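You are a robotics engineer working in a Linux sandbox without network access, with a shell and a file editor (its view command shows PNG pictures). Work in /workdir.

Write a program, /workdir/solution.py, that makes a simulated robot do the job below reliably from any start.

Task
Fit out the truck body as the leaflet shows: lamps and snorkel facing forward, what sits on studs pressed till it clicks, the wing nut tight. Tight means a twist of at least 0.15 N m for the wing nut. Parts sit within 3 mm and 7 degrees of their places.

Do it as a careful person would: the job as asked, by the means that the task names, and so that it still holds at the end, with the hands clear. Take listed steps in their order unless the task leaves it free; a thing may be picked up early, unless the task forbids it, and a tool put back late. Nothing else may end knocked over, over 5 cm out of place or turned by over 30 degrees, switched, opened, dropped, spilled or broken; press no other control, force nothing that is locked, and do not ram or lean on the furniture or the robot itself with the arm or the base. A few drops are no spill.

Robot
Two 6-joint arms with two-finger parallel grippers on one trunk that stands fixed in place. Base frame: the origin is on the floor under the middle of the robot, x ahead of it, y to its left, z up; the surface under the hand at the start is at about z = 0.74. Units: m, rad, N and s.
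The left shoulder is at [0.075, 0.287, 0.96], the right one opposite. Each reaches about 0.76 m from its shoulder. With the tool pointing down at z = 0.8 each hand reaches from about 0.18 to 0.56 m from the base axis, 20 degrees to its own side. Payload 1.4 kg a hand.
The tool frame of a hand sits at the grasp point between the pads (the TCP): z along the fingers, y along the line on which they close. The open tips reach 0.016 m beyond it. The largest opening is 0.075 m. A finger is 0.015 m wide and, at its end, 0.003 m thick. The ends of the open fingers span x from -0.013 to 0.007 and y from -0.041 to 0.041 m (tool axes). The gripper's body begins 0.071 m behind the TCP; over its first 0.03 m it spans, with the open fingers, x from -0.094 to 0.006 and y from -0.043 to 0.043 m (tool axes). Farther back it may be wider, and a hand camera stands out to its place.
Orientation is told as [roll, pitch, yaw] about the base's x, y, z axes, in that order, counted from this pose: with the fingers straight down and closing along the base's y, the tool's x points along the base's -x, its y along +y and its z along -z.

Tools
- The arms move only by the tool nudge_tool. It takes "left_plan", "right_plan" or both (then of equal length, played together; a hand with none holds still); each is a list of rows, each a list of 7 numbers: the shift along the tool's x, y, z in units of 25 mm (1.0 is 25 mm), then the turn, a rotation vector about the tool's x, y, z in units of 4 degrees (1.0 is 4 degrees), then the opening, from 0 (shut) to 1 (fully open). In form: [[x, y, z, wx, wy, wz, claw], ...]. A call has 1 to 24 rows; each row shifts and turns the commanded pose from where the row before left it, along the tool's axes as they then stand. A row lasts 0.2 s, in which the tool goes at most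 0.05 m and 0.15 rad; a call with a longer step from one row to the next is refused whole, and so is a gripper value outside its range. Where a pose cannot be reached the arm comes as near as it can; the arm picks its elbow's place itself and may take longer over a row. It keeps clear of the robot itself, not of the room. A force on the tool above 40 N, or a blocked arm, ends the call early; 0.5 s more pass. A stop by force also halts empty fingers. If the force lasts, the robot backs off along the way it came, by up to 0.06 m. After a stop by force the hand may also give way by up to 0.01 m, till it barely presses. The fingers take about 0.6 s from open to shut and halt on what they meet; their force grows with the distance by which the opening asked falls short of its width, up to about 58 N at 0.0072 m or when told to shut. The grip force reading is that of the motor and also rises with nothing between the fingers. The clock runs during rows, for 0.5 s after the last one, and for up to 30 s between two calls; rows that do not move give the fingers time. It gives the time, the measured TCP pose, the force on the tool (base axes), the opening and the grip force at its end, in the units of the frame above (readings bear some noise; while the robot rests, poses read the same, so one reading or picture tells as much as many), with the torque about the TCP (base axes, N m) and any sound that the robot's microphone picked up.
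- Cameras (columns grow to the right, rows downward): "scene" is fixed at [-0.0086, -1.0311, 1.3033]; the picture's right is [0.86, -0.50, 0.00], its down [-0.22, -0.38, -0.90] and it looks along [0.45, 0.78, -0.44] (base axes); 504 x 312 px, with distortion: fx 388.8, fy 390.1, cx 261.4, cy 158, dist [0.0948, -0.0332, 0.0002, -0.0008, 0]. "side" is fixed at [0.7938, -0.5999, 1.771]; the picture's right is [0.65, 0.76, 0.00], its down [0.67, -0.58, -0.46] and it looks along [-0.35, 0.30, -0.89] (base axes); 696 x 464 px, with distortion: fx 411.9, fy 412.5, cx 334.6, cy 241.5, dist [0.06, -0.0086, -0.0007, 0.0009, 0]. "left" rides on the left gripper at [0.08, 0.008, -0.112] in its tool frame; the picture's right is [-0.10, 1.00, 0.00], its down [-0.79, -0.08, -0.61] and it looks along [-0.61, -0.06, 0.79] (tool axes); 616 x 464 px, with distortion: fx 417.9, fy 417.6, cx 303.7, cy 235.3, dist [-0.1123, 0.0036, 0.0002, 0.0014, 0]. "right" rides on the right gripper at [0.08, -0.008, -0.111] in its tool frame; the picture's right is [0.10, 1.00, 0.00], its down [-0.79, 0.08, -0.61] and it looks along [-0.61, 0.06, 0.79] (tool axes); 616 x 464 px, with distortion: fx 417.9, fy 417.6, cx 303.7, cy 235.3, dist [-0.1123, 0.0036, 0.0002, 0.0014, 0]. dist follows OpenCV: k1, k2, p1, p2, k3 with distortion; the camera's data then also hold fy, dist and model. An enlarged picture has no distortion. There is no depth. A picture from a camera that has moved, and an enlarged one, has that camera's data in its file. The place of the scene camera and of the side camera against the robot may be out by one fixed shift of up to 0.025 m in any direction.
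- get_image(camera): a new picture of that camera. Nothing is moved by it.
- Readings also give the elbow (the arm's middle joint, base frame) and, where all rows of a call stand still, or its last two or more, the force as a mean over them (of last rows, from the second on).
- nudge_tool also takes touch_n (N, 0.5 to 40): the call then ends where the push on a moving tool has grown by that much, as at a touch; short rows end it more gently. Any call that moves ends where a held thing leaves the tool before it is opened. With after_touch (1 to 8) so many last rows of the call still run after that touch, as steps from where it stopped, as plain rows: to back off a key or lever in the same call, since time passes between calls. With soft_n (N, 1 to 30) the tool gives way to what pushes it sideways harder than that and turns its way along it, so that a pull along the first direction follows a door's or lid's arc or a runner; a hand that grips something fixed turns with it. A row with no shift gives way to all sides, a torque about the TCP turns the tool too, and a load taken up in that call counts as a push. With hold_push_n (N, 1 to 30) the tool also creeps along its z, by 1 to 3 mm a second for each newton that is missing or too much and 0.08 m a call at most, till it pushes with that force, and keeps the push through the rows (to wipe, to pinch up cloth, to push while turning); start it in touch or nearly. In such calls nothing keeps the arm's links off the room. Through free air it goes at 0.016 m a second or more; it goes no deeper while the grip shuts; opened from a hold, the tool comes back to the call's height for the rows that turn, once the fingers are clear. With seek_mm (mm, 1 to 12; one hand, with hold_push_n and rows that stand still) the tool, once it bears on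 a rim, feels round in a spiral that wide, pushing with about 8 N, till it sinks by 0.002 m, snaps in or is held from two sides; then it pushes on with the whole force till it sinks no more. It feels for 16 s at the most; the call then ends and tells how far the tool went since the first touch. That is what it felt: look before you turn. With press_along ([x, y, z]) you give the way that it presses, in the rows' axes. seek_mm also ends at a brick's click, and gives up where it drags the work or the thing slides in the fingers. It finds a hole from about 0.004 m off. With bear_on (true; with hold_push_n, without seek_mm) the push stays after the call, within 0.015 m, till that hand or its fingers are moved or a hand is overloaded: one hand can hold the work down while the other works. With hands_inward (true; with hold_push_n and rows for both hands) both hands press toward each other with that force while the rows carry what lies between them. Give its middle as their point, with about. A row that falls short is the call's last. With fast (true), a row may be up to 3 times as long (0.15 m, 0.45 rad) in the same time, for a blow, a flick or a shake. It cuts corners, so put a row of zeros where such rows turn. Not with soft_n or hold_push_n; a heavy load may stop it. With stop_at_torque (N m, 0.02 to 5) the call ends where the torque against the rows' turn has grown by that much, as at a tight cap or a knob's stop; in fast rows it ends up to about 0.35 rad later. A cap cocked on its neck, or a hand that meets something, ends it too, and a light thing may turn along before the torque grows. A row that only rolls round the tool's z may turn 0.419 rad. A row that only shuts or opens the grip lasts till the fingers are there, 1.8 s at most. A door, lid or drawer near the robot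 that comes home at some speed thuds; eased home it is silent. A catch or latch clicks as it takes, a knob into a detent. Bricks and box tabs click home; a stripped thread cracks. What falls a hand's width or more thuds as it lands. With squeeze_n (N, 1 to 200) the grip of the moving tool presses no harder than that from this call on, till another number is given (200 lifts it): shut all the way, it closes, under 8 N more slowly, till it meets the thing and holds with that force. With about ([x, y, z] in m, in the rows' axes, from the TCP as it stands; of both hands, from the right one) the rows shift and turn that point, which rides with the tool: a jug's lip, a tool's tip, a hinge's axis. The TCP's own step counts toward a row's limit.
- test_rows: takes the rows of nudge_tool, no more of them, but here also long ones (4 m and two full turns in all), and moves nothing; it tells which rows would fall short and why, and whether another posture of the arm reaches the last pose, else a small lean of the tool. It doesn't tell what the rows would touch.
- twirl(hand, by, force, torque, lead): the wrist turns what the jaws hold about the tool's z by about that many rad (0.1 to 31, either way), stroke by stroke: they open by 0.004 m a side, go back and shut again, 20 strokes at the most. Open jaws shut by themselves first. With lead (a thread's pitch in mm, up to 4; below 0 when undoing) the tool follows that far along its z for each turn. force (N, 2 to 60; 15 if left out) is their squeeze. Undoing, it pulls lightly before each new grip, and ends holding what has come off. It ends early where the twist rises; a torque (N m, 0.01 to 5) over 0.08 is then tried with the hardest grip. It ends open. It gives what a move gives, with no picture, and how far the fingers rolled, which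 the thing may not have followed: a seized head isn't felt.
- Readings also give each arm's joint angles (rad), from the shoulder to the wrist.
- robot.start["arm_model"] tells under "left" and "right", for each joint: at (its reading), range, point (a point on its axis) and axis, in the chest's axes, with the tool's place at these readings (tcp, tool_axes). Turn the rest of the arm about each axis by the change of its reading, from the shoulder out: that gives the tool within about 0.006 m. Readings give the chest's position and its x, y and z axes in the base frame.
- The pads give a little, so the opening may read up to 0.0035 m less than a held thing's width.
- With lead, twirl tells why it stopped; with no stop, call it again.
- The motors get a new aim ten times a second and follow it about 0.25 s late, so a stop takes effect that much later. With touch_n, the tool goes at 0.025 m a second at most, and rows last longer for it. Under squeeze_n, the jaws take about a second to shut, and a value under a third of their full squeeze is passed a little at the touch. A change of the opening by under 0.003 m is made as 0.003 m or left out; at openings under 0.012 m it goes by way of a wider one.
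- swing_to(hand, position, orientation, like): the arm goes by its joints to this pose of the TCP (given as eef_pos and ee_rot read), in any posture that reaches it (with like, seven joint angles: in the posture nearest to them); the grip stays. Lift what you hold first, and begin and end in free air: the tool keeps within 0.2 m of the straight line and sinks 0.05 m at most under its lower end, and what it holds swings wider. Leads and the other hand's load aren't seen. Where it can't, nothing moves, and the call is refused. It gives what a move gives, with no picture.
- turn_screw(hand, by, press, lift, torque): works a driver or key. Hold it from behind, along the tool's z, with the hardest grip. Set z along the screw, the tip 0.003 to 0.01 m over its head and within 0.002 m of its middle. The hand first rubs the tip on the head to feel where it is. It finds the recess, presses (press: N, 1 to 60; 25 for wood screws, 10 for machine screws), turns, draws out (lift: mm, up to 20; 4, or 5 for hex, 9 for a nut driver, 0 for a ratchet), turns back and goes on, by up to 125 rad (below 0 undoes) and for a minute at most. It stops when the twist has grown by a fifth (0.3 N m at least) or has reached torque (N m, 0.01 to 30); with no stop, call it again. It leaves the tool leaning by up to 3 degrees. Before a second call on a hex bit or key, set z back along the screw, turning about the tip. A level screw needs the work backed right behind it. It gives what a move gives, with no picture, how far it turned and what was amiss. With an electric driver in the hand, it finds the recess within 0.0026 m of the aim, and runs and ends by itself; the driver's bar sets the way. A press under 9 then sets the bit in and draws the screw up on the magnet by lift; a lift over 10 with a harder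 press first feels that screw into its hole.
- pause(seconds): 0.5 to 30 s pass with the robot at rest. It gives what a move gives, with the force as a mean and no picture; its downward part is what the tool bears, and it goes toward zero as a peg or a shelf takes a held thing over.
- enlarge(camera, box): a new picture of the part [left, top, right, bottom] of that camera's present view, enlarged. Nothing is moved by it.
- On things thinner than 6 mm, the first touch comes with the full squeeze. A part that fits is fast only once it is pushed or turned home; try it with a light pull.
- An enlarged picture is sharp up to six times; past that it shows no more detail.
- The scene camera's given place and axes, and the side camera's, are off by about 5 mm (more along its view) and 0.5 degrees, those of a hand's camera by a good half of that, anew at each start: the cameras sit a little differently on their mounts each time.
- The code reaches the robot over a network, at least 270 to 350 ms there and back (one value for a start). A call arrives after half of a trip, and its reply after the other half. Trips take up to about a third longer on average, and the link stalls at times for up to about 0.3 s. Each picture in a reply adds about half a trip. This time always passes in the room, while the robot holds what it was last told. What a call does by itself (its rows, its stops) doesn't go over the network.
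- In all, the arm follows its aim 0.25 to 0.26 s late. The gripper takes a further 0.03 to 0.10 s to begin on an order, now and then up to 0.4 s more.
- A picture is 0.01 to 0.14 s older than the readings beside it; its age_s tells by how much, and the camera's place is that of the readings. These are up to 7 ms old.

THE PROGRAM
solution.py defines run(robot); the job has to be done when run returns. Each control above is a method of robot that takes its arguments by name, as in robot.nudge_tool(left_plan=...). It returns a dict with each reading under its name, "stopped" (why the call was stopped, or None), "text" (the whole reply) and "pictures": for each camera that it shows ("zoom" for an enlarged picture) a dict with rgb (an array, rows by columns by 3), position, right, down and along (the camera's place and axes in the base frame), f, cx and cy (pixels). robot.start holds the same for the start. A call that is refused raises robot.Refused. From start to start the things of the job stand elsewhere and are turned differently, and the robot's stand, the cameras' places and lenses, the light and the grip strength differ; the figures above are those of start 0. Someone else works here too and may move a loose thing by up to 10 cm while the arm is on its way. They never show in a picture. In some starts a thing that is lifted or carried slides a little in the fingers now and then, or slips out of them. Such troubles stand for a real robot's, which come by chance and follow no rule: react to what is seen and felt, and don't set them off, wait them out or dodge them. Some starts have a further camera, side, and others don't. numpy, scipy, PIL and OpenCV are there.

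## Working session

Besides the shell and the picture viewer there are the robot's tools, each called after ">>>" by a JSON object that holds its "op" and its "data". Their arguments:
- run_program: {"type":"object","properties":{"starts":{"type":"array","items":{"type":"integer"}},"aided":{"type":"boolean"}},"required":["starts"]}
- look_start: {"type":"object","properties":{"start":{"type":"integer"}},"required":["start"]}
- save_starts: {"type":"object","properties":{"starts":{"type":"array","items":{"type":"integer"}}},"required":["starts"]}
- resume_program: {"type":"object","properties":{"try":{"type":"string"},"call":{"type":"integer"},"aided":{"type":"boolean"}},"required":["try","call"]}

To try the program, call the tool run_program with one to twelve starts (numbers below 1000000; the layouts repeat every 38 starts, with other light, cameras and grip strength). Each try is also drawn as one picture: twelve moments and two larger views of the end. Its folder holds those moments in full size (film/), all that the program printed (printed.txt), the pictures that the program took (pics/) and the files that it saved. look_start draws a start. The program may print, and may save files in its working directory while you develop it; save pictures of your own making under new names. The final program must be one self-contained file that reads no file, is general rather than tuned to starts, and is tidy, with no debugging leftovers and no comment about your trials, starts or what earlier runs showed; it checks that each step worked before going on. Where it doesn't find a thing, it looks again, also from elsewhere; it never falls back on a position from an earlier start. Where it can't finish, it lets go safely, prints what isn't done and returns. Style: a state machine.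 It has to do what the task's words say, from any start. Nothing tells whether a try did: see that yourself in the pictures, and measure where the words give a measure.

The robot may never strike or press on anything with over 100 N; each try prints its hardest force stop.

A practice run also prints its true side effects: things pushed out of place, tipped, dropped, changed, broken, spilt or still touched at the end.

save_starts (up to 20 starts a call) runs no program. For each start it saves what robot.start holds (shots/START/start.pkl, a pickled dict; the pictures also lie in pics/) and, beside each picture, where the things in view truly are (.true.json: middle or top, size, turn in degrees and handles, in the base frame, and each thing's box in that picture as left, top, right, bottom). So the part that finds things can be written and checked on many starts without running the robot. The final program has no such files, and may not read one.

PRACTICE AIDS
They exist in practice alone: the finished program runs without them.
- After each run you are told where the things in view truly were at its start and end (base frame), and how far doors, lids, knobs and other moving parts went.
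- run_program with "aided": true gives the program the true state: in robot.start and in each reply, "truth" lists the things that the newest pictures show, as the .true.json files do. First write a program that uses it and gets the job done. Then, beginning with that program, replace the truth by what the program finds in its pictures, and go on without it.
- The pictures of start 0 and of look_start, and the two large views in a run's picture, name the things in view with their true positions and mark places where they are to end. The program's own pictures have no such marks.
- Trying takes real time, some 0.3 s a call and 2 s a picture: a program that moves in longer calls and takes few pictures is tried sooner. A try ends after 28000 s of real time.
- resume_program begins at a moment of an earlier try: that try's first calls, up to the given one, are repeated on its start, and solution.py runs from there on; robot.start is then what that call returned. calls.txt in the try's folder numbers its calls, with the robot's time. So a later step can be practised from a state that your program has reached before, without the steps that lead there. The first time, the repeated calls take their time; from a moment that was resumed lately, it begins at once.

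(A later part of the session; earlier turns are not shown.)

```bash
cd /workdir; grep -E "drag|step|shut|TAKE|TROUBLE" runs/044_start2/log.txt | sed 's/z \[0.74.*//' | cut -c1-260; ls runs/044_start2 | head -40
```

```text
   0.0 drag right 0.00 [-105 -92.40 82.00] TRUE -
   0.0 TAKE truck right (-105, -92.4, 80) [0 1 0] lean 0.07 q [0.98 0.96 1.04 1.20 1.55 -0.63]
 295.0   shut 5.00 of 5.00 53.10 [0.02 0.32 -0.17 -0.67 -0.36 -0.34]
 297.3 step [1 0 0] True truck off [-1.37 -5.21 -0.04 0.12 0.17 -0.95] hand off [-0.14 -3.57 1.27 0.74 -0.03 -0.90] F [-10.80 -5.80 -0.40] [-0.36 0.26 -0.88] w 5.00 TRUE [-5.7, -8.5, 0.1] c [0.421, -0.043, 0.818] yaw -90.0 tilt 0 
 300.0 step [1 0 0] True truck off [-2.13 -1.31 0.05 0.07 0.12 -1.15] hand off [-0.87 0.02 0.96 0.69 -0.08 -1.15] F [-14.90 -6.40 3.20] [-0.08 0.03 -0.72] w 5.00 TRUE [-5.7, -8.4, -0.0] c [0.44, -0.042, 0.818] yaw -90.0 tilt 0 
 302.9 step [1 0 0] True truck off [-2.79 -6.79 0.14 0.06 0.08 -1.01] hand off [-1.84 -5.20 0.58 0.73 0.19 -0.94] F [-14 -5 2.70] [-0.50 0.24 -0.83] w 5.00 TRUE [-6.2, -9.0, -0.1] c [0.449, -0.042, 0.818] yaw -90.0 tilt 0 
 305.7 step [1 0 0] True truck off [-0.72 0.87 0.51 0.05 -0.01 -1.04] hand off [6.13 -2.66 -5.42 -0.07 -0.63 -1.08] F [-9.40 -4 -0.40] [-0.24 0.41 -0.82] w 5.00 TRUE [-5.9, -9.2, -0.5] c [0.472, -0.044, 0.818] yaw -90.0 tilt 0 
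 308.6 step [1 0 0] True truck off [-1.37 -13.98 0.59 0.05 0.00 -1.11] hand off [-1.25 -11.59 0.85 1.07 0.59 -0.97] F [-6.50 4 4.30] [-0.57 0.36 -0.97] w 5.00 TRUE [-6.0, -9.5, -0.6] c [0.472, -0.044, 0.818] yaw -90.0 tilt 0 
 311.7 step [-1 -0 -0] True truck off [-1.57 -4.27 0.20 -0.46 -0.13 -0.81] hand off [-6.55 1.55 4.37 1.19 1.92 -1.12] F [3.20 2.90 5] [-0.39 0.15 -0.24] w 5.00 TRUE [-1.4, -10.1, -0.2] c [0.472, -0.044, 0.818] yaw -90.0 tilt 0 
 314.5 step [-1 -0 -0] True truck off [-4.44 10.01 0.59 -0.08 -0.00 1.92] hand off [-13.28 18.63 6.13 2.73 3.60 1.06] F [12.10 9.40 2.70] [-0.42 0.62 0.47] w 5.00 TRUE [-6.1, -9.1, -0.6] c [0.466, -0.04, 0.818] yaw -87.0 tilt 0 
 317.4 step [-1 -0 -0] True truck off [-3.89 14.46 0.34 -0.01 0.07 3.10] hand off [-3.87 15.22 -1.84 1.36 2.09 1.89] F [12.40 9 0.70] [-0.12 0.49 0.61] w 5.00 TRUE [-5.5, -8.6, -0.3] c [0.456, -0.04, 0.818] yaw -86.0 tilt 0 
 320.2 step [-1 -0 -0] True truck off [-0.67 13.64 -0.06 0.03 0.18 2.47] hand off [-0.80 14.37 -2.43 1.36 2.15 1.39] F [11.40 7.40 1.60] [-0.03 0.60 0.57] w 5.00 TRUE [-5.7, -9.2, 0.1] c [0.44, -0.044, 0.818] yaw -86.0 tilt 0 
 323.0 step [-1 -0 -0] True truck off [0.82 26.43 1.13 0.89 0.20 1.68] hand off [0.96 27.93 -0.62 2.42 1.90 0.88] F [11.90 4.40 6.50] [0.40 0.55 0.54] w 5.00 TRUE [-5.4, -8.9, 0.9] c [0.437, -0.045, 0.82] yaw -87.0 tilt 1 
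 326.5 step [0 1 0] True truck off [-2.80 22.18 -0.84 0.08 0.31 4.91] hand off [-3.56 24.51 -1.54 2.09 1.94 4.33] F [-1.80 -13.90 3.50] [0.20 0.57 -0.18] w 5.10 TRUE [-6.1, -8.3, 0.9] c [0.433, -0.026, 0.818] yaw -84.0 tilt 0 
 329.3 step [0 1 0] True truck off [-0.41 20.72 -0.78 -0.09 0.22 5.18] hand off [-0.54 22.82 -1.13 1.36 1.45 4.80] F [-4.80 -18.70 1.50] [-0.07 0.57 -0.18] w 5.00 TRUE [-5.9, -9.0, 0.8] c [0.432, -0.014, 0.818] yaw -84.0 tilt 0 
 332.0 step [0 1 0] True truck off [-0.24 19.86 -0.41 -0.10 0.15 5.15] hand off [-0.76 22.19 -1.26 1.36 1.72 4.72] F [-4.60 -19.60 2.50] [0.15 0.63 -0.19] w 5.00 TRUE [-6.1, -8.9, 0.4] c [0.431, 0.001, 0.818] yaw -84.0 tilt 0 
 335.4 step [-0 -1 -0] True truck off [-6.96 16.59 0.52 0.06 0.03 3.75] hand off [-6.67 18.60 0.80 2.65 2.03 2.54] F [6.20 13.30 -0.30] [-0.11 0.75 0.55] w 5.30 TRUE [-6.4, -8.7, -0.5] c [0.427, -0.007, 0.818] yaw -85.0 tilt 0 
 338.1 step [-0 -1 -0] True truck off [1.99 13.44 0.56 0.06 0.05 1.87] hand off [3.31 14.82 0.78 2.08 1.32 0.69] F [3.70 15.50 2] [-0.30 0.68 0.52] w 5.10 TRUE [-5.5, -8.7, -0.5] c [0.425, -0.031, 0.818] yaw -87.0 tilt 0 
 341.0 step [-0 -1 -0] True truck off [1.19 10.47 0.05 0.06 0.20 1.40] hand off [2.22 12.36 0.43 2.15 1.35 0.38] F [4.60 15 1.50] [-0.22 0.78 0.29] w 5.10 TRUE [-5.5, -8.2, -0.0] c [0.422, -0.045, 0.818] yaw -88.0 tilt 0 
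calls.txt
film
film.png
log.txt
pics
printed.txt
solution.py
trace.pkl
v001_283_right.jpg
v001_283_right.pk
v002_297_right.jpg
v002_297_right.pk
v003_300_right.jpg
v003_300_right.pk
v004_302_right.jpg
v004_302_right.pk
v005_305_right.jpg
v005_305_right.pk
v006_308_right.jpg
v006_308_right.pk
v007_311_right.jpg
v007_311_right.pk
v008_314_right.jpg
v008_314_right.pk
v009_317_right.jpg
v009_317_right.pk
v010_320_right.jpg
v010_320_right.pk
v011_323_right.jpg
v011_323_right.pk
v012_326_right.jpg
v012_326_right.pk
v013_329_right.jpg
v013_329_right.pk
v014_332_right.jpg
v014_332_right.pk
v015_335_right.jpg
v015_335_right.pk
v016_338_right.jpg
v016_338_right.pk
```

```bash
cd /workdir
grep -E "scan|identify|trouble|->" runs/043_start36/log.txt | sed -n 1,400p | grep -E "scan|bull|water|trouble" | cut -c1-200 | head -70; cat dev/sh.py
```

```text
   0.0   identify left ('bull bar',) [0.51 0.34 0.76] bull bar q 0.35 l 0.24 shown 0.62 room -5.48 [0.52 0.38 0.75]
   0.0   identify left ('bull bar',) [0.57 0.15 0.76] bull bar q 0.38 l 0.37 shown 0.58 room -16.09 [0.65 0.16 0.75]
   0.0   identify left ('bull bar',) [0.50 0.31 0.76] bull bar q 0.37 l 0.31 shown 0.49 room 0.19 [0.54 0.32 0.75]
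   0.0   identify right ('bull bar',) [0.50 -0.38 0.76] bull bar q 0.52 l 1.08 shown 0.36 room -6.49 [0.42 -0.30 0.78]
   0.0   identify right ('bull bar',) [0.66 -0.20 0.76] bull bar q 0.34 l 0.45 shown 0.92 room 17.79 [0.68 -0.19 0.78]
   0.0 scan right [-0.41 -0.11 1.81 1.32 1.60 -0.59] 32.52 197.79 ['rack', 'lamp', 'board', 'case', 'snorkel', 'winch', 'bull bar', 'water can', 'tyre', 'nut', 'pallet']
  96.2   identify right ('bull bar',) [0.60 -0.63 0.76] bull bar q 0.37 l 0.06 shown 0.52 room -2.96 [0.52 -0.56 0.78]
  96.2   identify right ('bull bar',) [0.63 -0.46 0.76] bull bar q 0.31 l 0.23 shown 0.63 room -1.88 [0.58 -0.45 0.75]
  96.2   identify right ('bull bar',) [0.66 -0.20 0.76] bull bar q 0.56 l 0.39 shown 0.77 room 16.10 [0.62 -0.21 0.78]
  96.2 scan left [-0.42 -0.40 2.04 1.45 1.57 -0.03] 31.62 170.15 ['lamp', 'board', 'bull bar', 'water can', 'tyre', 'nut', 'pallet']
 148.1   identify left ('bull bar',) [0.47 0.29 0.76] bull bar q 0.29 l 0.10 shown 0.81 room -10.32 [0.46 0.36 0.75]
 148.1 scan right [-0.77 -0.14 1.71 1.28 1.65 -1.20] 19.87 143.27 ['lamp', 'bull bar', 'water can', 'tyre', 'nut']
 176.3   identify right ('bull bar',) [0.22 -0.44 0.76] bull bar q 0.56 l 0.32 shown 1.00 room -3.32 [0.21 -0.44 0.75]
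 176.3   identify right ('bull bar',) [0.41 -0.78 0.76] bull bar q 0.35 l 0.91 shown 0.67 room 40.00 [0.37 -0.78 0.75]
 176.3   identify right ('bull bar',) [0.34 -0.39 0.76] bull bar q 0.32 l 0.34 shown 0.52 room -3.07 [0.36 -0.38 0.75]
 176.3   identify right ('bull bar',) [0.56 -0.52 0.76] bull bar q 0.47 l 0.08 shown 0.86 room -1.01 [0.53 -0.57 0.78]
 176.3 scan left [0.16 -0.57 1.91 1.42 1.57 -0.17] 17.31 126.38 ['lamp', 'bull bar', 'water can', 'tyre', 'nut']
 209.7   identify left ('bull bar',) [0.52 0.27 0.76] bull bar q 0.32 l 0.27 shown 0.64 room -9.32 [0.63 0.20 0.75]
 209.7 scan left [-1.14 -0.27 1.98 1.08 1.62 -0.78] 13.05 111.67 ['lamp', 'bull bar', 'water can', 'nut']
 228.5   identify left ('bull bar',) [0.61 -0.48 0.76] bull bar q 0.25 l 0.06 shown 0.84 room -1.03 [0.59 -0.46 0.78]
 228.5 scan left [0.20 -0.65 2.11 1.34 1.67 -0.97] 10.30 100.57 ['lamp', 'bull bar', 'water can', 'nut']
 240.6   identify left ('bull bar',) [0.65 0.50 0.76] bull bar q 0.35 l 0.07 shown 0.60 room 40.00 [0.65 0.49 0.75]
 240.6   identify left ('bull bar',) [0.22 0.57 0.76] bull bar q 0.32 l 0.29 shown 1.00 room 40.00 [0.16 0.59 0.78]
 240.6   identify left ('bull bar',) [0.49 0.29 0.76] bull bar q 0.42 l 0.12 shown 0.52 room -6.34 [0.50 0.29 0.75]
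 240.6 scan right [-1.07 0.30 1.47 1.42 1.58 -0.78] 8.79 91.82 ['lamp', 'bull bar', 'water can', 'nut']
 255.4   identify right ('bull bar',) [0.21 -0.45 0.76] bull bar q 0.55 l 0.29 shown 0.97 room -1.59 [0.21 -0.44 0.75]
 255.4   identify right ('bull bar',) [0.20 -0.67 0.76] bull bar q 0.28 l 0.78 shown 0.86 room 40.00 [0.22 -0.74 0.75]
 255.4   identify right ('bull bar',) [0.42 -0.43 0.76] bull bar q 0.41 l 0.41 shown 0.39 room -1.09 [0.40 -0.51 0.78]
 255.4   identify right ('bull bar',) [0.23 -0.81 0.76] bull bar q 0.24 l 0.82 shown 1.00 room 40.00 [0.23 -0.77 0.75]
 255.4 scan right [-0.10 0.05 1.40 1.28 1.58 0.02] 9.21 84.35 ['lamp', 'bull bar', 'water can', 'nut']
 278.7   identify right ('bull bar',) [0.77 -0.16 0.76] bull bar q 0.30 l 0.66 shown 1.00 room 6.42 [0.72 -0.17 0.78]
 278.7   identify right ('bull bar',) [0.57 -0.52 0.76] bull bar q 0.45 l 0.09 shown 0.69 room -3.33 [0.54 -0.55 0.78]
 278.7 scan left [-0.54 0.68 1.04 1.00 1.53 1.06] 9.17 76.52 ['lamp', 'bull bar', 'water can', 'nut']
 297.2   identify left ('bull bar',) [0.66 -0.11 0.76] bull bar q 0.40 l 0.34 shown 1.00 room 13.55 [0.62 -0.06 0.78]
 297.2 scan right [0.96 0.50 0.99 1.20 1.61 -0.88] 5.23 68.73 ['bull bar', 'water can', 'nut']
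 325.6   identify right ('bull bar',) [0.51 0.71 0.76] bull bar q 0.28 l 0.29 shown 0.55 room 40.00 [0.52 0.67 0.78]
 325.6   identify right ('bull bar',) [0.55 0.32 0.76] bull bar q 0.28 l 0.20 shown 0.96 room -3.11 [0.46 0.32 0.78]
 325.6 scan left [-0.03 -0.14 1.88 0.96 1.53 0.26] 3.29 64.28 ['bull bar', 'water can']
 345.9   identify left ('bull bar',) [0.75 -0.28 0.76] bull bar q 0.31 l 0.89 shown 0.90 room 0.10 [0.70 -0.20 0.78]
 345.9   identify left ('bull bar',) [0.49 0.28 0.76] bull bar q 0.41 l 0.36 shown 0.65 room -6.44 [0.50 0.29 0.75]
 345.9   identify left ('bull bar',) [0.60 0.16 0.76] bull bar q 0.45 l 0.66 shown 0.58 room -26.00 [0.66 0.23 0.78]
 345.9 scan left [-0.91 0.33 1.12 1.22 1.55 0.21] 3.04 61.49 ['bull bar', 'water can']
 374.1   identify left ('bull bar',) [0.82 -0.25 0.76] bull bar q 0.40 l 0.86 shown 0.98 room 26.16 [0.76 -0.22 0.78]
 374.1   identify left ('bull bar',) [0.43 -0.50 0.76] bull bar q 0.30 l 0.19 shown 0.56 room -1.24 [0.56 -0.56 0.75]
 374.1 scan right [-0.66 -0.21 1.88 1.01 1.54 0.41] 3.59 58.91 ['bull bar', 'water can']
 385.9   identify right ('bull bar',) [0.37 -0.74 0.76] bull bar q 0.22 l 1.01 shown 1.00 room 40.00 [0.31 -0.70 0.78]
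 385.9   identify right ('bull bar',) [0.55 -0.54 0.76] bull bar q 0.43 l 0.26 shown 0.35 room -2.00 [0.53 -0.55 0.75]
 385.9 scan left [-0.56 -0.08 1.73 1.20 1.55 0.25] 2.69 55.86 ['bull bar', 'water can']
 396.9   identify left ('bull bar',) [0.25 -0.38 0.76] bull bar q 0.77 l 0.41 shown 0.66 room -3.32 [0.21 -0.44 0.75]
 396.9   identify left ('bull bar',) [0.78 -0.27 0.76] bull bar q 0.37 l 0.89 shown 0.58 room 40.00 [0.88 -0.31 0.75]
 396.9   identify left ('bull bar',) [0.29 -0.65 0.76] bull bar q 0.26 l 0.75 shown 0.66 room 40.00 [0.29 -0.73 0.75]
 396.9 scan left [0.68 -0.46 2.18 1.30 1.54 0.46] 2.08 53.57 ['bull bar', 'water can']
 422.9   identify left ('bull bar',) [0.36 0.67 0.76] bull bar q 0.30 l 0.42 shown 0.57 room 40.00 [0.38 0.69 0.75]
 422.9   identify left ('bull bar',) [0.14 0.57 0.76] bull bar q 0.32 l 0.60 shown 1.00 room 22.90 [0.16 0.53 0.75]
 422.9   identify left ('bull bar',) [0.16 0.50 0.76] bull bar q 0.31 l 0.60 shown 1.00 room 22.16 [0.16 0.53 0.75]
 422.9   identify left ('bull bar',) [0.36 0.35 0.76] bull bar q 0.51 l 0.26 shown 0.57 room 19.69 [0.37 0.35 0.78]
 422.9 scan right [-0.49 0.05 1.51 1.38 1.58 0.15] 1.92 51.80 ['bull bar', 'water can']
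 442.8   identify right ('bull bar',) [0.69 -0.48 0.76] bull bar q 0.20 l 0.26 shown 0.83 room 38.15 [0.70 -0.49 0.78]
 442.8   identify right ('bull bar',) [0.35 -0.72 0.76] bull bar q 0.21 l 0.98 shown 1.00 room 40.00 [0.32 -0.71 0.78]
 442.8 scan right [-0.71 -0.14 2.03 1.41 1.56 -1.06] 1.73 50.17 ['bull bar', 'water can']
 459.1   identify right ('bull bar',) [0.21 -0.46 0.76] bull bar q 0.50 l 0.34 shown 1.00 room -2.78 [0.21 -0.44 0.75]
 459.1   identify right ('bull bar',) [0.34 -0.50 0.76] bull bar q 0.47 l 0.22 shown 1.00 room 34.86 [0.22 -0.44 0.78]
 459.1 scan left [-0.20 0.27 1.36 1.17 1.56 0.01] 1.71 48.69 ['bull bar', 'water can']
 473.4 scan left [0.24 0.51 0.99 1.22 1.52 0.69] 0.88 47.24 ['bull bar', 'water can']
 480.6   identify left ('bull bar',) [0.62 0.14 0.76] bull bar q 0.39 l 0.25 shown 0.58 room -8.02 [0.64 0.15 0.75]
 480.6 scan left [-0.46 0.55 0.98 1.17 1.52 1.09] 1.20 46.49 ['bull bar', 'water can']
 490.1   identify left ('bull bar',) [0.68 -0.13 0.76] bull bar q 0.42 l 0.30 shown 1.00 room 11.60 [0.63 -0.07 0.78]
 490.1 scan right [-0.31 -0.48 1.82 1.44 1.69 -0.99] 0.90 45.47 ['bull bar', 'water can']
 497.4   identify right ('bull bar',) [0.76 -0.48 0.76] bull bar q 0.40 l 0.27 shown 0.55 room 40.00 [0.72 -0.47 0.75]
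 497.4   identify right ('bull bar',) [0.72 -0.18 0.76] bull bar q 0.47 l 0.47 shown 0.51 room -23.02 [0.68 -0.10 0.75]
"""sh.py folder first last [cols] [w]: sheet of snaps"""
import sys,glob;sys.path.insert(0,'/workdir/dev')
from util import *
d=sys.argv[1];fs=sorted(glob.glob(d+'/v*.jpg'));num=lambda f:int(f.split('/')[-1][1:].split('_')[0])
want=[]
for p in sys.argv[2].split(','):
    a,_,b=p.partition('-');want+=range(int(a),int(b or a)+1)
fs=[f for k in want for f in fs if num(f)==k]
sheet([cv2.imread(f)[...,::-1] for f in fs],'/workdir/tmp/a.png',int(sys.argv[3]) if sys.argv[3:] else 5,[f.split('/')[-1][1:-4] for f in fs],w=int(sys.argv[4]) if sys.argv[4:] else 380)
```

```bash
cd /workdir; grep -A1 -E "identify (right|left) \('bull bar',\) \[0.2[125] -0.(44|45|46|38)" runs/043_start36/log.txt | grep -E "\->" ; grep -B1 -E "identify (right|left) \('bull bar',\) \[0.2[125] -0.(44|45|46|38)" runs/043_start36/log.txt | grep case; grep -E "water can'" runs/043_start36/log.txt | grep identify; grep -B1 -E "^ *(209|228|240|473).* scan" runs/043_start36/log.txt | grep -E "\->"; cat src/c_vision.py | sed -n 1,175p
```

```text
 176.3    -> v045_176_right.jpg
 255.4    -> v061_255_right.jpg
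 396.9    -> v088_396_left.jpg
 459.1    -> v102_459_right.jpg
 176.3    case 40
 255.4    case 52
 396.9    case 72
 459.1    case 83
 558.7   identify right ('water can',) [0.19 0.25 0.77] water can q 0.71 l 1.42 shown 1.00 room 2.74 [0.18 0.26 0.76]
 209.7    -> v054_209_left.jpg
 228.5    -> v056_228_left.jpg
 240.6    -> v060_240_left.jpg
 473.4    -> v106_473_left.jpg


# ---------------------------------------------------------------- seeing

# paint: its colour when the table is mid grey, and how widely its lightness and its hue vary
PAINTS = {
    'table': ((140, 140, 140), 0.30, 0.030), 'tan': ((195, 165, 104), 0.40, 0.045), 'black': ((24, 24, 24), 0.42, 0.050),
    'glass': ((34, 40, 42), 0.50, 0.060), 'slate': ((58, 58, 60), 0.40, 0.035), 'bumper': ((76, 76, 78), 0.35, 0.035),
    'grey': ((85, 85, 85), 0.40, 0.035), 'steel': ((160, 160, 158), 0.60, 0.080), 'iron': ((60, 60, 60), 0.70, 0.060),
    'grille': ((45, 45, 45), 0.80, 0.060), 'white': ((205, 203, 195), 0.25, 0.035), 'hub': ((90, 90, 88), 0.90, 0.040),
    'yellow': ((220, 195, 70), 0.25, 0.100), 'orange': ((205, 100, 40), 0.40, 0.090), 'hole': ((60, 35, 18), 0.60, 0.200),
    'green': ((78, 92, 48), 0.45, 0.060), 'red': ((160, 36, 26), 0.50, 0.130), 'blue': ((24, 55, 135), 0.50, 0.110),
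    'teal': ((36, 100, 92), 0.50, 0.110), 'brass': ((150, 112, 34), 0.55, 0.100), 'wood': ((135, 105, 62), 0.45, 0.060),
    'finger': ((42, 42, 41), 0.50, 0.040), 'shade': ((8, 8, 8), 0.35, 0.050),
}
PAINT_INDEX = {name: k for k, name in enumerate(PAINTS)}


def tone(rgb):
    """Log lightness and two hue coordinates."""
    total = rgb[..., 0] + rgb[..., 1] + rgb[..., 2] + 45
    return np.stack([np.log(total), (rgb[..., 0] - rgb[..., 1]) / total, (rgb[..., 1] - rgb[..., 2]) / total], -1)


PAINT_TONES = tone(np.array([paint[0] for paint in PAINTS.values()], np.float32))
PAINT_SPREADS = np.array([(light, hue, hue) for _, light, hue in PAINTS.values()], np.float32)


def likeness(tones, paint):
    """How well tones go with a paint, 0 to 1."""
    miss = (tones - PAINT_TONES[paint]) / PAINT_SPREADS[paint]
    return (1 + (miss[..., 0] ** 2 + miss[..., 1] ** 2 + miss[..., 2] ** 2) / 6) ** -3


def camera_pose(picture):
    u, _, v = np.linalg.svd(np.c_[picture['right'], picture['down'], picture['along']])
    return pose(u @ v, picture['position'])


class View:
    """A picture without distortion or colour cast."""

    def __init__(self, picture, gain=None):
        self.focus = np.array([picture['f'], picture.get('fy', picture['f'])], float)
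        self.centre = np.array([picture['cx'], picture['cy']], float) - 0.5
        rgb = np.asarray(picture['rgb'], np.float32)
        self.size = np.array(rgb.shape[1::-1])
        self.picture = picture  # dev
        if 'dist' in picture:
            matrix = np.array([[self.focus[0], 0, self.centre[0]], [0, self.focus[1], self.centre[1]], [0, 0, 1]])
            maps = cv2.initUndistortRectifyMap(matrix, np.array(picture['dist'], float), None, matrix, tuple(self.size), cv2.CV_32FC1)
            rgb = cv2.remap(rgb, *maps, cv2.INTER_CUBIC, borderMode=cv2.BORDER_REPLICATE).clip(0, 255)
        self.gain, self.rgb, self.taken = self.balance(rgb) if gain is None else gain, rgb, (0, None)
        self.brighten(self.gain)

    def brighten(self, factor):
        self.rgb = self.rgb * np.float32(factor)
        self.soft = cv2.GaussianBlur(self.rgb, (0, 0), 0.7)
        self.tones, self.likes = tone(self.soft), {}

    @staticmethod
    def balance(rgb):
        pixels = rgb[::4, ::4].reshape(-1, 3)
        tones = tone(pixels)
        grey = (np.abs(tones[:, 1:]).max(1) < 0.05) & (pixels[:, 1] > 85) & (pixels[:, 1] < 215)
        return 140 / np.median(pixels[grey], axis=0) if grey.mean() > 0.03 else np.ones(3)

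    def pixels(self, points):
        return points[..., :2] / np.maximum(points[..., 2:], 1e-3) * self.focus + self.centre

    def rays(self, pixels):
        flat = (pixels - self.centre) / self.focus
        return unit(np.concatenate([flat, np.ones_like(flat[..., :1])], -1))

    def holds(self, pixels, border=3):
        return ((pixels >= border) & (pixels <= self.size - 1 - border)).all(-1)

    def like(self, paint):
        if paint not in self.likes:
            self.likes[paint] = likeness(self.tones, paint)
        return self.likes[paint]

    def sharpness(self):
        """How sharply a light, colourless part of the picture changes in each of six directions, 0 to 1."""
        light = cv2.GaussianBlur(np.log(self.rgb + 15), (0, 0), 1.0)
        light -= cv2.GaussianBlur(light, (0, 0), 4)
        dx, dy = cv2.Sobel(light, cv2.CV_32F, 1, 0) / 8, cv2.Sobel(light, cv2.CV_32F, 0, 1) / 8
        xx, xy, yy = (dx * dx).mean(-1), (dx * dy).mean(-1), (dy * dy).mean(-1)
        pale = (self.tones[..., 0] > PAINT_TONES[0, 0] - 0.75) & (np.abs(self.tones[..., 1:]).max(-1) < 0.06)
        strength = cv2.erode(pale.astype(np.float32), np.ones((5, 5))) * (xx + yy) / (xx + yy + 0.025 ** 2)
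        return [strength * (0.5 + ((xx - yy) / 2 * np.cos(a) + xy * np.sin(a)) / (xx + yy + 1e-9)).astype(np.float32) ** 2
                for a in np.arange(6) * np.pi / 3]

    def sharp(self, way, width):
        key = way, round(np.log(width) * 3)
        if key not in self.likes:
            self.likes[key] = cv2.GaussianBlur(self.sharpness[way], (0, 0), 0.7 * width) * (1 + 0.12 * width)
        return self.likes[key]

    def colours(self, pixels):
        grid = pixels.reshape(len(pixels), -1, 2).astype(np.float32)
        return cv2.remap(self.soft, grid, None, cv2.INTER_LINEAR, borderMode=cv2.BORDER_REPLICATE).reshape(*pixels.shape[:-1], 3)


def cast(scene, rays):
    """First hits of camera rays in a list of (shape, pose in the camera): distance, which shape, piece, paint, normal."""
    count = len(rays)
    depth, which, piece = np.full(count, np.inf), np.full(count, -1), np.full(count, -1)
    paint, normal = np.zeros(count, int), np.zeros((count, 3))
    for k, (shape, place) in enumerate(scene):
        middle = carry(place, shape.middle)
        along = rays @ middle
        near = np.flatnonzero((middle @ middle - along ** 2 < shape.radius ** 2) & (along > -shape.radius))
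        if len(near):
            far, part, face = shape.cast(-place[:3, 3] @ place[:3, :3], rays[near] @ place[:3, :3])
            hit = far < depth[near]
            near = near[hit]
            depth[near], which[near], piece[near], normal[near] = far[hit], k, part[hit], face[hit] @ place[:3, :3].T
            paint[near] = np.array([PAINT_INDEX[name] for name in shape.paints])[part[hit]]
    return depth, which, piece, paint, normal


def pixel_slopes(view, place, points, normals):
    seen = carry(place, points)
    scaled = normals * view.focus / seen[:, 2:]
    push = np.c_[scaled, -(scaled * seen[:, :2]).sum(1) / seen[:, 2]] @ place[:3, :3]
    return np.c_[push, np.cross(points, push)]


class Outline:
    """Points along the edges of one shape of a scene that the camera should see, with the paints to both sides."""

    def __init__(self, view, scene, index, most=400):
        shape, place = scene[index]
        eye = -place[:3, 3] @ place[:3, :3]
        ends = shape.corners[shape.ends]
        facing = (shape.sides * (eye - ends[:, :1])).sum(2) > 0
        edges = np.flatnonzero((facing[:, 0] != facing[:, 1]) | (facing.all(1) & shape.crease))
        seen = carry(place, ends[edges])
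        lengths = norm(seen[:, 1] - seen[:, 0], axis=1) * view.focus[0] / np.maximum(seen[..., 2].mean(1), 0.05)
        total = np.r_[0, np.cumsum(lengths)]
        spots = np.arange(1, total[-1], max(2.0, total[-1] / 20000))
        row = np.searchsorted(total, spots) - 1
        share = (spots - total[row]) / lengths[row]
        points = seen[row, 0] + share[:, None] * (seen[row, 1] - seen[row, 0])
        keep = np.flatnonzero((points[:, 2] > 0.02) & view.holds(view.pixels(points), 5))
        self.spacing = 2.0 * max(1, len(keep) // (most * (2 + len(shape.hulls) // 20)))
        keep = keep[::int(self.spacing / 2)]
        row, share, points = row[keep], share[keep], points[keep]
        edge, pixels = edges[row], view.pixels(points)
        along = view.pixels(points + 1e-4 * unit(seen[row, 1] - seen[row, 0])) - pixels
        normals = unit(np.c_[along[:, 1], -along[:, 0]])
        outward = view.pixels(points + 1e-4 * shape.sides[edge].sum(1) @ place[:3, :3].T) - pixels
        normals *= np.where((normals * outward).sum(1) < 0, -1, 1)[:, None]
        rays = view.rays(np.vstack([pixels - 0.3 * normals, pixels + 1.5 * normals]))
        depth, which, piece, paint, face = (np.reshape(value, (2, len(keep)) + value.shape[1:]) for value in cast(scene, rays))
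        distance = norm(points, axis=1)
        own = (which[0] == index) & (piece[0] == shape.piece[edge]) & (depth[0] > distance - 0.012)
        flush = (paint[0] == paint[1]) & ((face[0] * face[1]).sum(1) > 0.9) & (np.abs(depth[1] - distance) < 0.003)
        hidden = (depth[1] < distance - 0.004) & ((which[1] != index) | (paint[1] != paint[0]) & (depth[1] < distance - 0.012))
        keep = np.flatnonzero(own & ~flush & ~hidden)
        self.edge, self.share, self.pixels, self.normals = edge[keep], share[keep], pixels[keep], normals[keep]
        self.points = carry(inv(place), points[keep])
        self.inner, self.outer = paint[0, keep], paint[1, keep]
        self.piece, self.open = shape.piece[self.edge], which[1, keep] < 0
        spread = np.hypot(PAINT_SPREADS[self.inner], PAINT_SPREADS[self.outer])
        self.contrast = np.clip(norm((PAINT_TONES[self.inner] - PAINT_TONES[self.outer]) / spread, axis=1) / 1.5, 0.25, 1)

    def __len__(self):
        return len(self.edge)

    def slopes(self, view, place):
        """Pixels along the normals, and their change with a small step of the shape in its own axes."""
        moved = ((view.pixels(carry(place, self.points)) - self.pixels) * self.normals).sum(1)
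```

```bash
cd /workdir; sed -n 175,378p src/c_vision.py; rm -f tmp/a.png; python dev/sh.py runs/043_start36 45,61,88,102,54,56,60,106 4 480
```

```text
        moved = ((view.pixels(carry(place, self.points)) - self.pixels) * self.normals).sum(1)
        return moved, pixel_slopes(view, place, self.points, self.normals)

    def evidence(self, near, inside, outside, which=slice(None)):
        """How much the colours right at a spot and a little to both sides speak for each point's edge."""
        inner, outer = self.inner[which, None], self.outer[which, None]
        jump = norm(near[1] - near[0], axis=-1) / (12 + 0.035 * (near[0] + near[1]).sum(-1))
        inside, outside = tone(inside), tone(outside)
        right = (likeness(inside, inner) + 0.02) * (likeness(outside, outer) + 0.12)
        wrong = (likeness(outside, inner) + 0.02) * (likeness(inside, outer) + 0.12)
        return jump ** 2 / (jump ** 2 + 0.12) * np.sqrt(right) * np.minimum(1, 2 * right / (right + wrong)), jump

    def candidates(self, view, reach, count=3):
        """The likeliest edges along each normal: their offsets in pixels and their weights."""
        steps = np.arange(-reach - 3, reach + 4)
        spots = self.pixels[:, None] + steps[:, None] * self.normals[:, None]
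        along = np.c_[-self.normals[:, 1], self.normals[:, 0]][:, None]
        colours = (view.colours(spots) + view.colours(spots + along) + view.colours(spots - along)) / 3
        width = len(steps)
        score, _ = self.evidence((colours[:, 2:-4], colours[:, 4:-2]), colours[:, 1:-5], colours[:, 5:-1])
        rise = norm(colours[:, 2:] - colours[:, :-2], axis=-1)
        before, at, after = (rise[:, k:width - 6 + k] for k in (1, 2, 3))
        score = score * (at >= before) * (at > after) * view.holds(spots[:, 3:-3])
        best = np.argsort(-score, axis=1)[:, :count]
        exact = steps[3:-3] + 0.5 * (after - before) / np.maximum(2 * at - before - after, 1e-3)
        return np.take_along_axis(exact.clip(-reach - 1, reach + 1), best, 1), np.take_along_axis(score, best, 1)

    def contrasts(self, view, places, width, most=120):
        """For many poses at once: how far the paints lie on their proper sides of the outline, -1 to 1."""
        picked = np.flatnonzero(self.inner != self.outer)
        picked = picked[::max(1, len(picked) // most)]
        points = np.einsum('nij,mj->mni', places[:, :3, :3], self.points[picked]) + places[:, :3, 3]
        pixels = view.pixels(points).astype(np.float32)
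        total = np.zeros(len(places))
        alike = (self.inner[picked] == PAINT_INDEX['steel']) & (self.contrast[picked] < 0.4)
        ways = np.round(np.arctan2(self.normals[picked, 1], self.normals[picked, 0]) * 6 / np.pi).astype(int) % 6
        for way in set(ways[alike]):
            rows = np.flatnonzero(alike & (ways == way))
            total += self.contrast[picked[rows]] @ cv2.remap(view.sharp(way, width), pixels[rows], None, cv2.INTER_NEAREST)
        for inner, outer in set(zip(self.inner[picked[~alike]], self.outer[picked[~alike]])):
            rows = np.flatnonzero((self.inner[picked] == inner) & (self.outer[picked] == outer))
            for side in SIDES:
                spots = pixels[rows] - (side * width * self.normals[picked[rows], None]).astype(np.float32)
                own, other = (cv2.remap(view.like(paint), spots, None, cv2.INTER_NEAREST, borderMode=cv2.BORDER_REPLICATE)
                              for paint in (inner, outer))
                total += side * self.contrast[picked[rows]] @ (own / (own + other + 0.05))
        return total / max(self.contrast[picked].sum(), 1)


def poses_of(steps):
    matrices = np.tile(np.eye(4), (len(steps), 1, 1))
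    matrices[:, :3, :3], matrices[:, :3, 3] = Rotation.from_rotvec(steps[:, 3:]).as_matrix(), steps[:, :3]
    return matrices


def root(covariance):
    values, vectors = np.linalg.eigh(covariance)
    return vectors * np.sqrt(values.clip(0))


def search(view, scene, index, spread, effort=1.0):
    """The pose within a given spread (a covariance in the shape's axes) at which its paints show best, and its score."""
    shape, place = scene[index]
    outline = Outline(view, scene, index, 150)
    if len(outline) < 8:
        return place, 0.0
    slopes = outline.slopes(view, place)[1]
    pull, stiffness, basis = slopes.T @ slopes / len(outline), inv(spread), root(spread)
    ranges = np.sqrt(np.linalg.eigvalsh(basis.T @ pull @ basis).clip(0))
    width = np.clip(min(ranges.max(), 0.15 * shape.radius * view.focus[0] / max(carry(place, shape.middle)[2], 0.1)), 2.0, 8.0 / effort)
    random = np.random.default_rng(0)
    steps = 1.3 * random.normal(size=(int(np.clip(6 * np.maximum(1, 3 * ranges / width).prod(), 100, 8000 * effort)), 6)) @ basis.T
    steps[0] = 0
    while True:
        scores = outline.contrasts(view, place @ poses_of(steps), width)
        order = np.argsort(0.003 * (steps @ stiffness * steps).sum(1) - scores)[:12]
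        if width < 1.8 / effort:
            return place @ pose_of(steps[order[0]]), scores[order[0]]
        jitter = random.normal(size=(12, 20, 6)) @ root(inv(stiffness + 4 * pull / width ** 2)).T
        jitter[:, 0] = 0
        steps, width = (steps[order, None] + jitter).reshape(-1, 6), width * 0.8


class Match:
    """The pose of one shape of a scene that fits the edges in a view, starting from a guess."""

    def __init__(self, view, scene, index, spread, guess=None, reaches=(7, 4, 3)):
        shape, expected = scene[index]
        self.place = expected if guess is None else guess
        self.quality, self.length, self.surprise = 0.0, 0.0, 0.0
        stiffness, scene = inv(spread), list(scene)
        scale = view.focus[0] / max(carry(self.place, shape.middle)[2], 0.1)
        noise = np.hypot(0.4, 0.15 * MM * scale)
        for reach in reaches:
            scene[index] = (shape, self.place)
            self.outline = outline = Outline(view, scene, index)
            if len(outline) < 8:
                self.quality = self.length = 0.0
                return
            reach = int(reach * max(1, noise / 0.7))
            offsets, weights = outline.candidates(view, reach)
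            shared = max(1.0, 4 * MM * scale / outline.spacing)
            for sigma in np.geomspace(max(reach / 2.5, 1.5 * noise), 1.5 * noise, 5):
                moved, slopes = outline.slopes(view, self.place)
                misses = offsets - moved[:, None]
                likes = weights * np.exp(-0.5 * (misses / sigma) ** 2)
                shares = likes / (likes.sum(1, keepdims=True) + 0.08)
                self.trust = shares.sum(1) * outline.contrast / (noise ** 2 * shared)
                self.misses = (shares * misses).sum(1) / (shares.sum(1) + 1e-9)
                swell = self.trust @ slopes / (self.trust.sum() + 1 / (0.6 * noise) ** 2)  # all edges may seem to lie outward
                self.information = slopes.T * self.trust @ slopes - np.outer(swell, self.trust @ slopes)
                self.pull = slopes.T @ (self.trust * self.misses) - swell * (self.trust @ self.misses)
                back = step_of(inv(self.place) @ expected)
                step = np.linalg.solve(self.information + stiffness, self.pull + stiffness @ back)
                self.place = self.place @ pose_of(step)
                self.pull, self.misses = self.pull - self.information @ step, self.misses - slopes @ step
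            self.quality = shares.sum(1) @ outline.contrast / outline.contrast.sum()
            self.length = outline.contrast.sum() * outline.spacing / scale
            self.surprise = back @ stiffness @ back


PITCH = 0.05


def ridges(view):
    """Points on the faint bright lines that are printed on the table, and the directions across them."""
    light = cv2.GaussianBlur(view.tones[..., 0], (0, 0), 1.0)
    dx, dy, dxx, dxy, dyy = (cv2.Sobel(light, cv2.CV_32F, a, b) / scale for a, b, scale in ((1, 0, 8), (0, 1, 8), (2, 0, 4), (1, 1, 4), (0, 2, 4)))
    plain = (np.abs(view.tones[..., 1:]).max(-1) < 0.045) & (np.abs(light - PAINT_TONES[0, 0]) < 0.5) & (np.hypot(dx, dy) < 0.03)
    plain = cv2.erode(plain.astype(np.uint8), np.ones((7, 7), np.uint8), borderValue=0) > 0
    if plain.sum() < 2000:
        return np.zeros((0, 2)), np.zeros((0, 2))
    split = np.hypot((dxx - dyy) / 2, dxy)
    bend = split - (dxx + dyy) / 2
    rows, columns = np.nonzero(plain & (bend > 6 * np.median(np.abs(dxx[plain]))) & (split > 0.35 * bend))
    angle = 0.5 * np.arctan2(-2 * dxy[rows, columns], (dyy - dxx)[rows, columns])
    across = np.c_[np.cos(angle), np.sin(angle)]
    offsets = across * ((across[:, 0] * dx[rows, columns] + across[:, 1] * dy[rows, columns]) / bend[rows, columns])[:, None]
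    keep = np.flatnonzero(np.abs(offsets).max(1) < 0.55)
    keep = keep[::max(1, len(keep) // 1200)]
    return (np.c_[columns, rows] + offsets)[keep], across[keep]


def on_plane(place, rays):
    """Where camera rays meet the ground plane of a pose (or of each of many), in the axes of that pose."""
    turned, eye = rays @ place[..., :3, :3], -place[..., None, :3, 3] @ place[..., :3, :3]
    return eye - turned * eye[..., 2:] / np.minimum(turned[..., 2:], -0.02)


class GridMatch:
    """The pose of the table's printed grid in a view."""

    def __init__(self, view, expected, spread, hidden_by=()):
        self.place, self.quality, self.length = expected, 0.0, 0.0
        pixels, across = ridges(view)
        rays = view.rays(pixels)
        keep = (norm(carry(expected, on_plane(expected, rays)), axis=1) < 0.75) & (cast(hidden_by, rays)[1] < 0)
        pixels, across, rays = pixels[keep], across[keep], rays[keep]
        if len(pixels) < 60:
            return
        ways = unit(on_plane(expected, view.rays(pixels + across[:, ::-1] * (1, -1))) - on_plane(expected, rays))
        if spread[5, 5] > 0.1:
            self.place = expected = expected @ pose(rot_z(np.angle(((ways[:, 0] + 1j * ways[:, 1]) ** 4).sum()) / 4))
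            ways = unit(on_plane(expected, view.rays(pixels + across[:, ::-1] * (1, -1))) - on_plane(expected, rays))
        axes = (np.abs(ways[:, 0]) > np.abs(ways[:, 1])).astype(int)
        straight = np.abs(ways).max(1) > 0.94
        pixels, rays, axes = pixels[straight], rays[straight], axes[straight]
        if len(pixels) < 60:
            return
        self.place = self.lock(rays, axes, spread)
        stiffness, rows = inv(spread), np.arange(len(rays))
        for sigma in (4, 3, 2, 1.5, 1, 0.7, 0.7, 0.7):
            points = on_plane(self.place, rays)
            points[rows, axes] = np.round(points[rows, axes] / PITCH) * PITCH
            seen = carry(self.place, points)
            along = view.pixels(seen + 1e-4 * self.place[:3, :3].T[1 - axes]) - view.pixels(seen)
            normals = unit(along[:, ::-1] * (1, -1))
            misses = ((pixels - view.pixels(seen)) * normals).sum(1)
            slopes = pixel_slopes(view, self.place, points, normals)
            shares = np.exp(-0.5 * (misses / sigma) ** 2)
            trust = shares / (0.4 ** 2 * max(6, shares.sum() / 60))
            self.information, self.pull = slopes.T * trust @ slopes, slopes.T @ (trust * misses)
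            back = step_of(inv(self.place) @ expected)
            step = np.linalg.solve(self.information + stiffness, self.pull + stiffness @ back)
            self.place, self.pull = self.place @ pose_of(step), self.pull - self.information @ step
        self.quality, self.length, self.surprise = shares.mean(), shares.sum(), back @ stiffness @ back

    def lock(self, rays, axes, spread):
        """Tries poses till the points fall in step with the lines; of the equal shifts it takes the likeliest."""
        some = np.arange(0, len(rays), max(1, len(rays) // 200))
        eye = shift(inv(self.place)[:3, 3] * (1, 1, 0))
        local = adjoint(inv(eye)) @ spread @ adjoint(inv(eye)).T
        scales = np.minimum(np.sqrt(np.diag(local)), (0, 0, 0.02, 0.05, 0.05, 0.05))
        random, best = np.random.default_rng(0), np.zeros(6)
        for count, share in ((500, 1.2), (150, 0.5), (100, 0.2)):
            steps = best + np.vstack([np.zeros(6), share * scales * random.normal(size=(count, 6))])
            places = self.place @ eye @ poses_of(steps) @ inv(eye)
            waves = np.exp(2j * np.pi / PITCH * on_plane(places, rays[some])[:, np.arange(len(some)), axes[some]])
            sums = np.stack([waves[:, axes[some] == axis].sum(1) for axis in (0, 1)], 1)
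            k = np.abs(sums).sum(1).argmax()
            best = steps[k]
        options = [places[k] @ shift((*(np.angle(sums[k]) / (2 * np.pi) + cells) * PITCH, 0)) for cells in itertools.product((-1, 0, 1), repeat=2)]
        steps = np.array([step_of(inv(self.place) @ option) for option in options])
        return options[(np.linalg.solve(spread, steps.T).T * steps).sum(1).argmin()]
```

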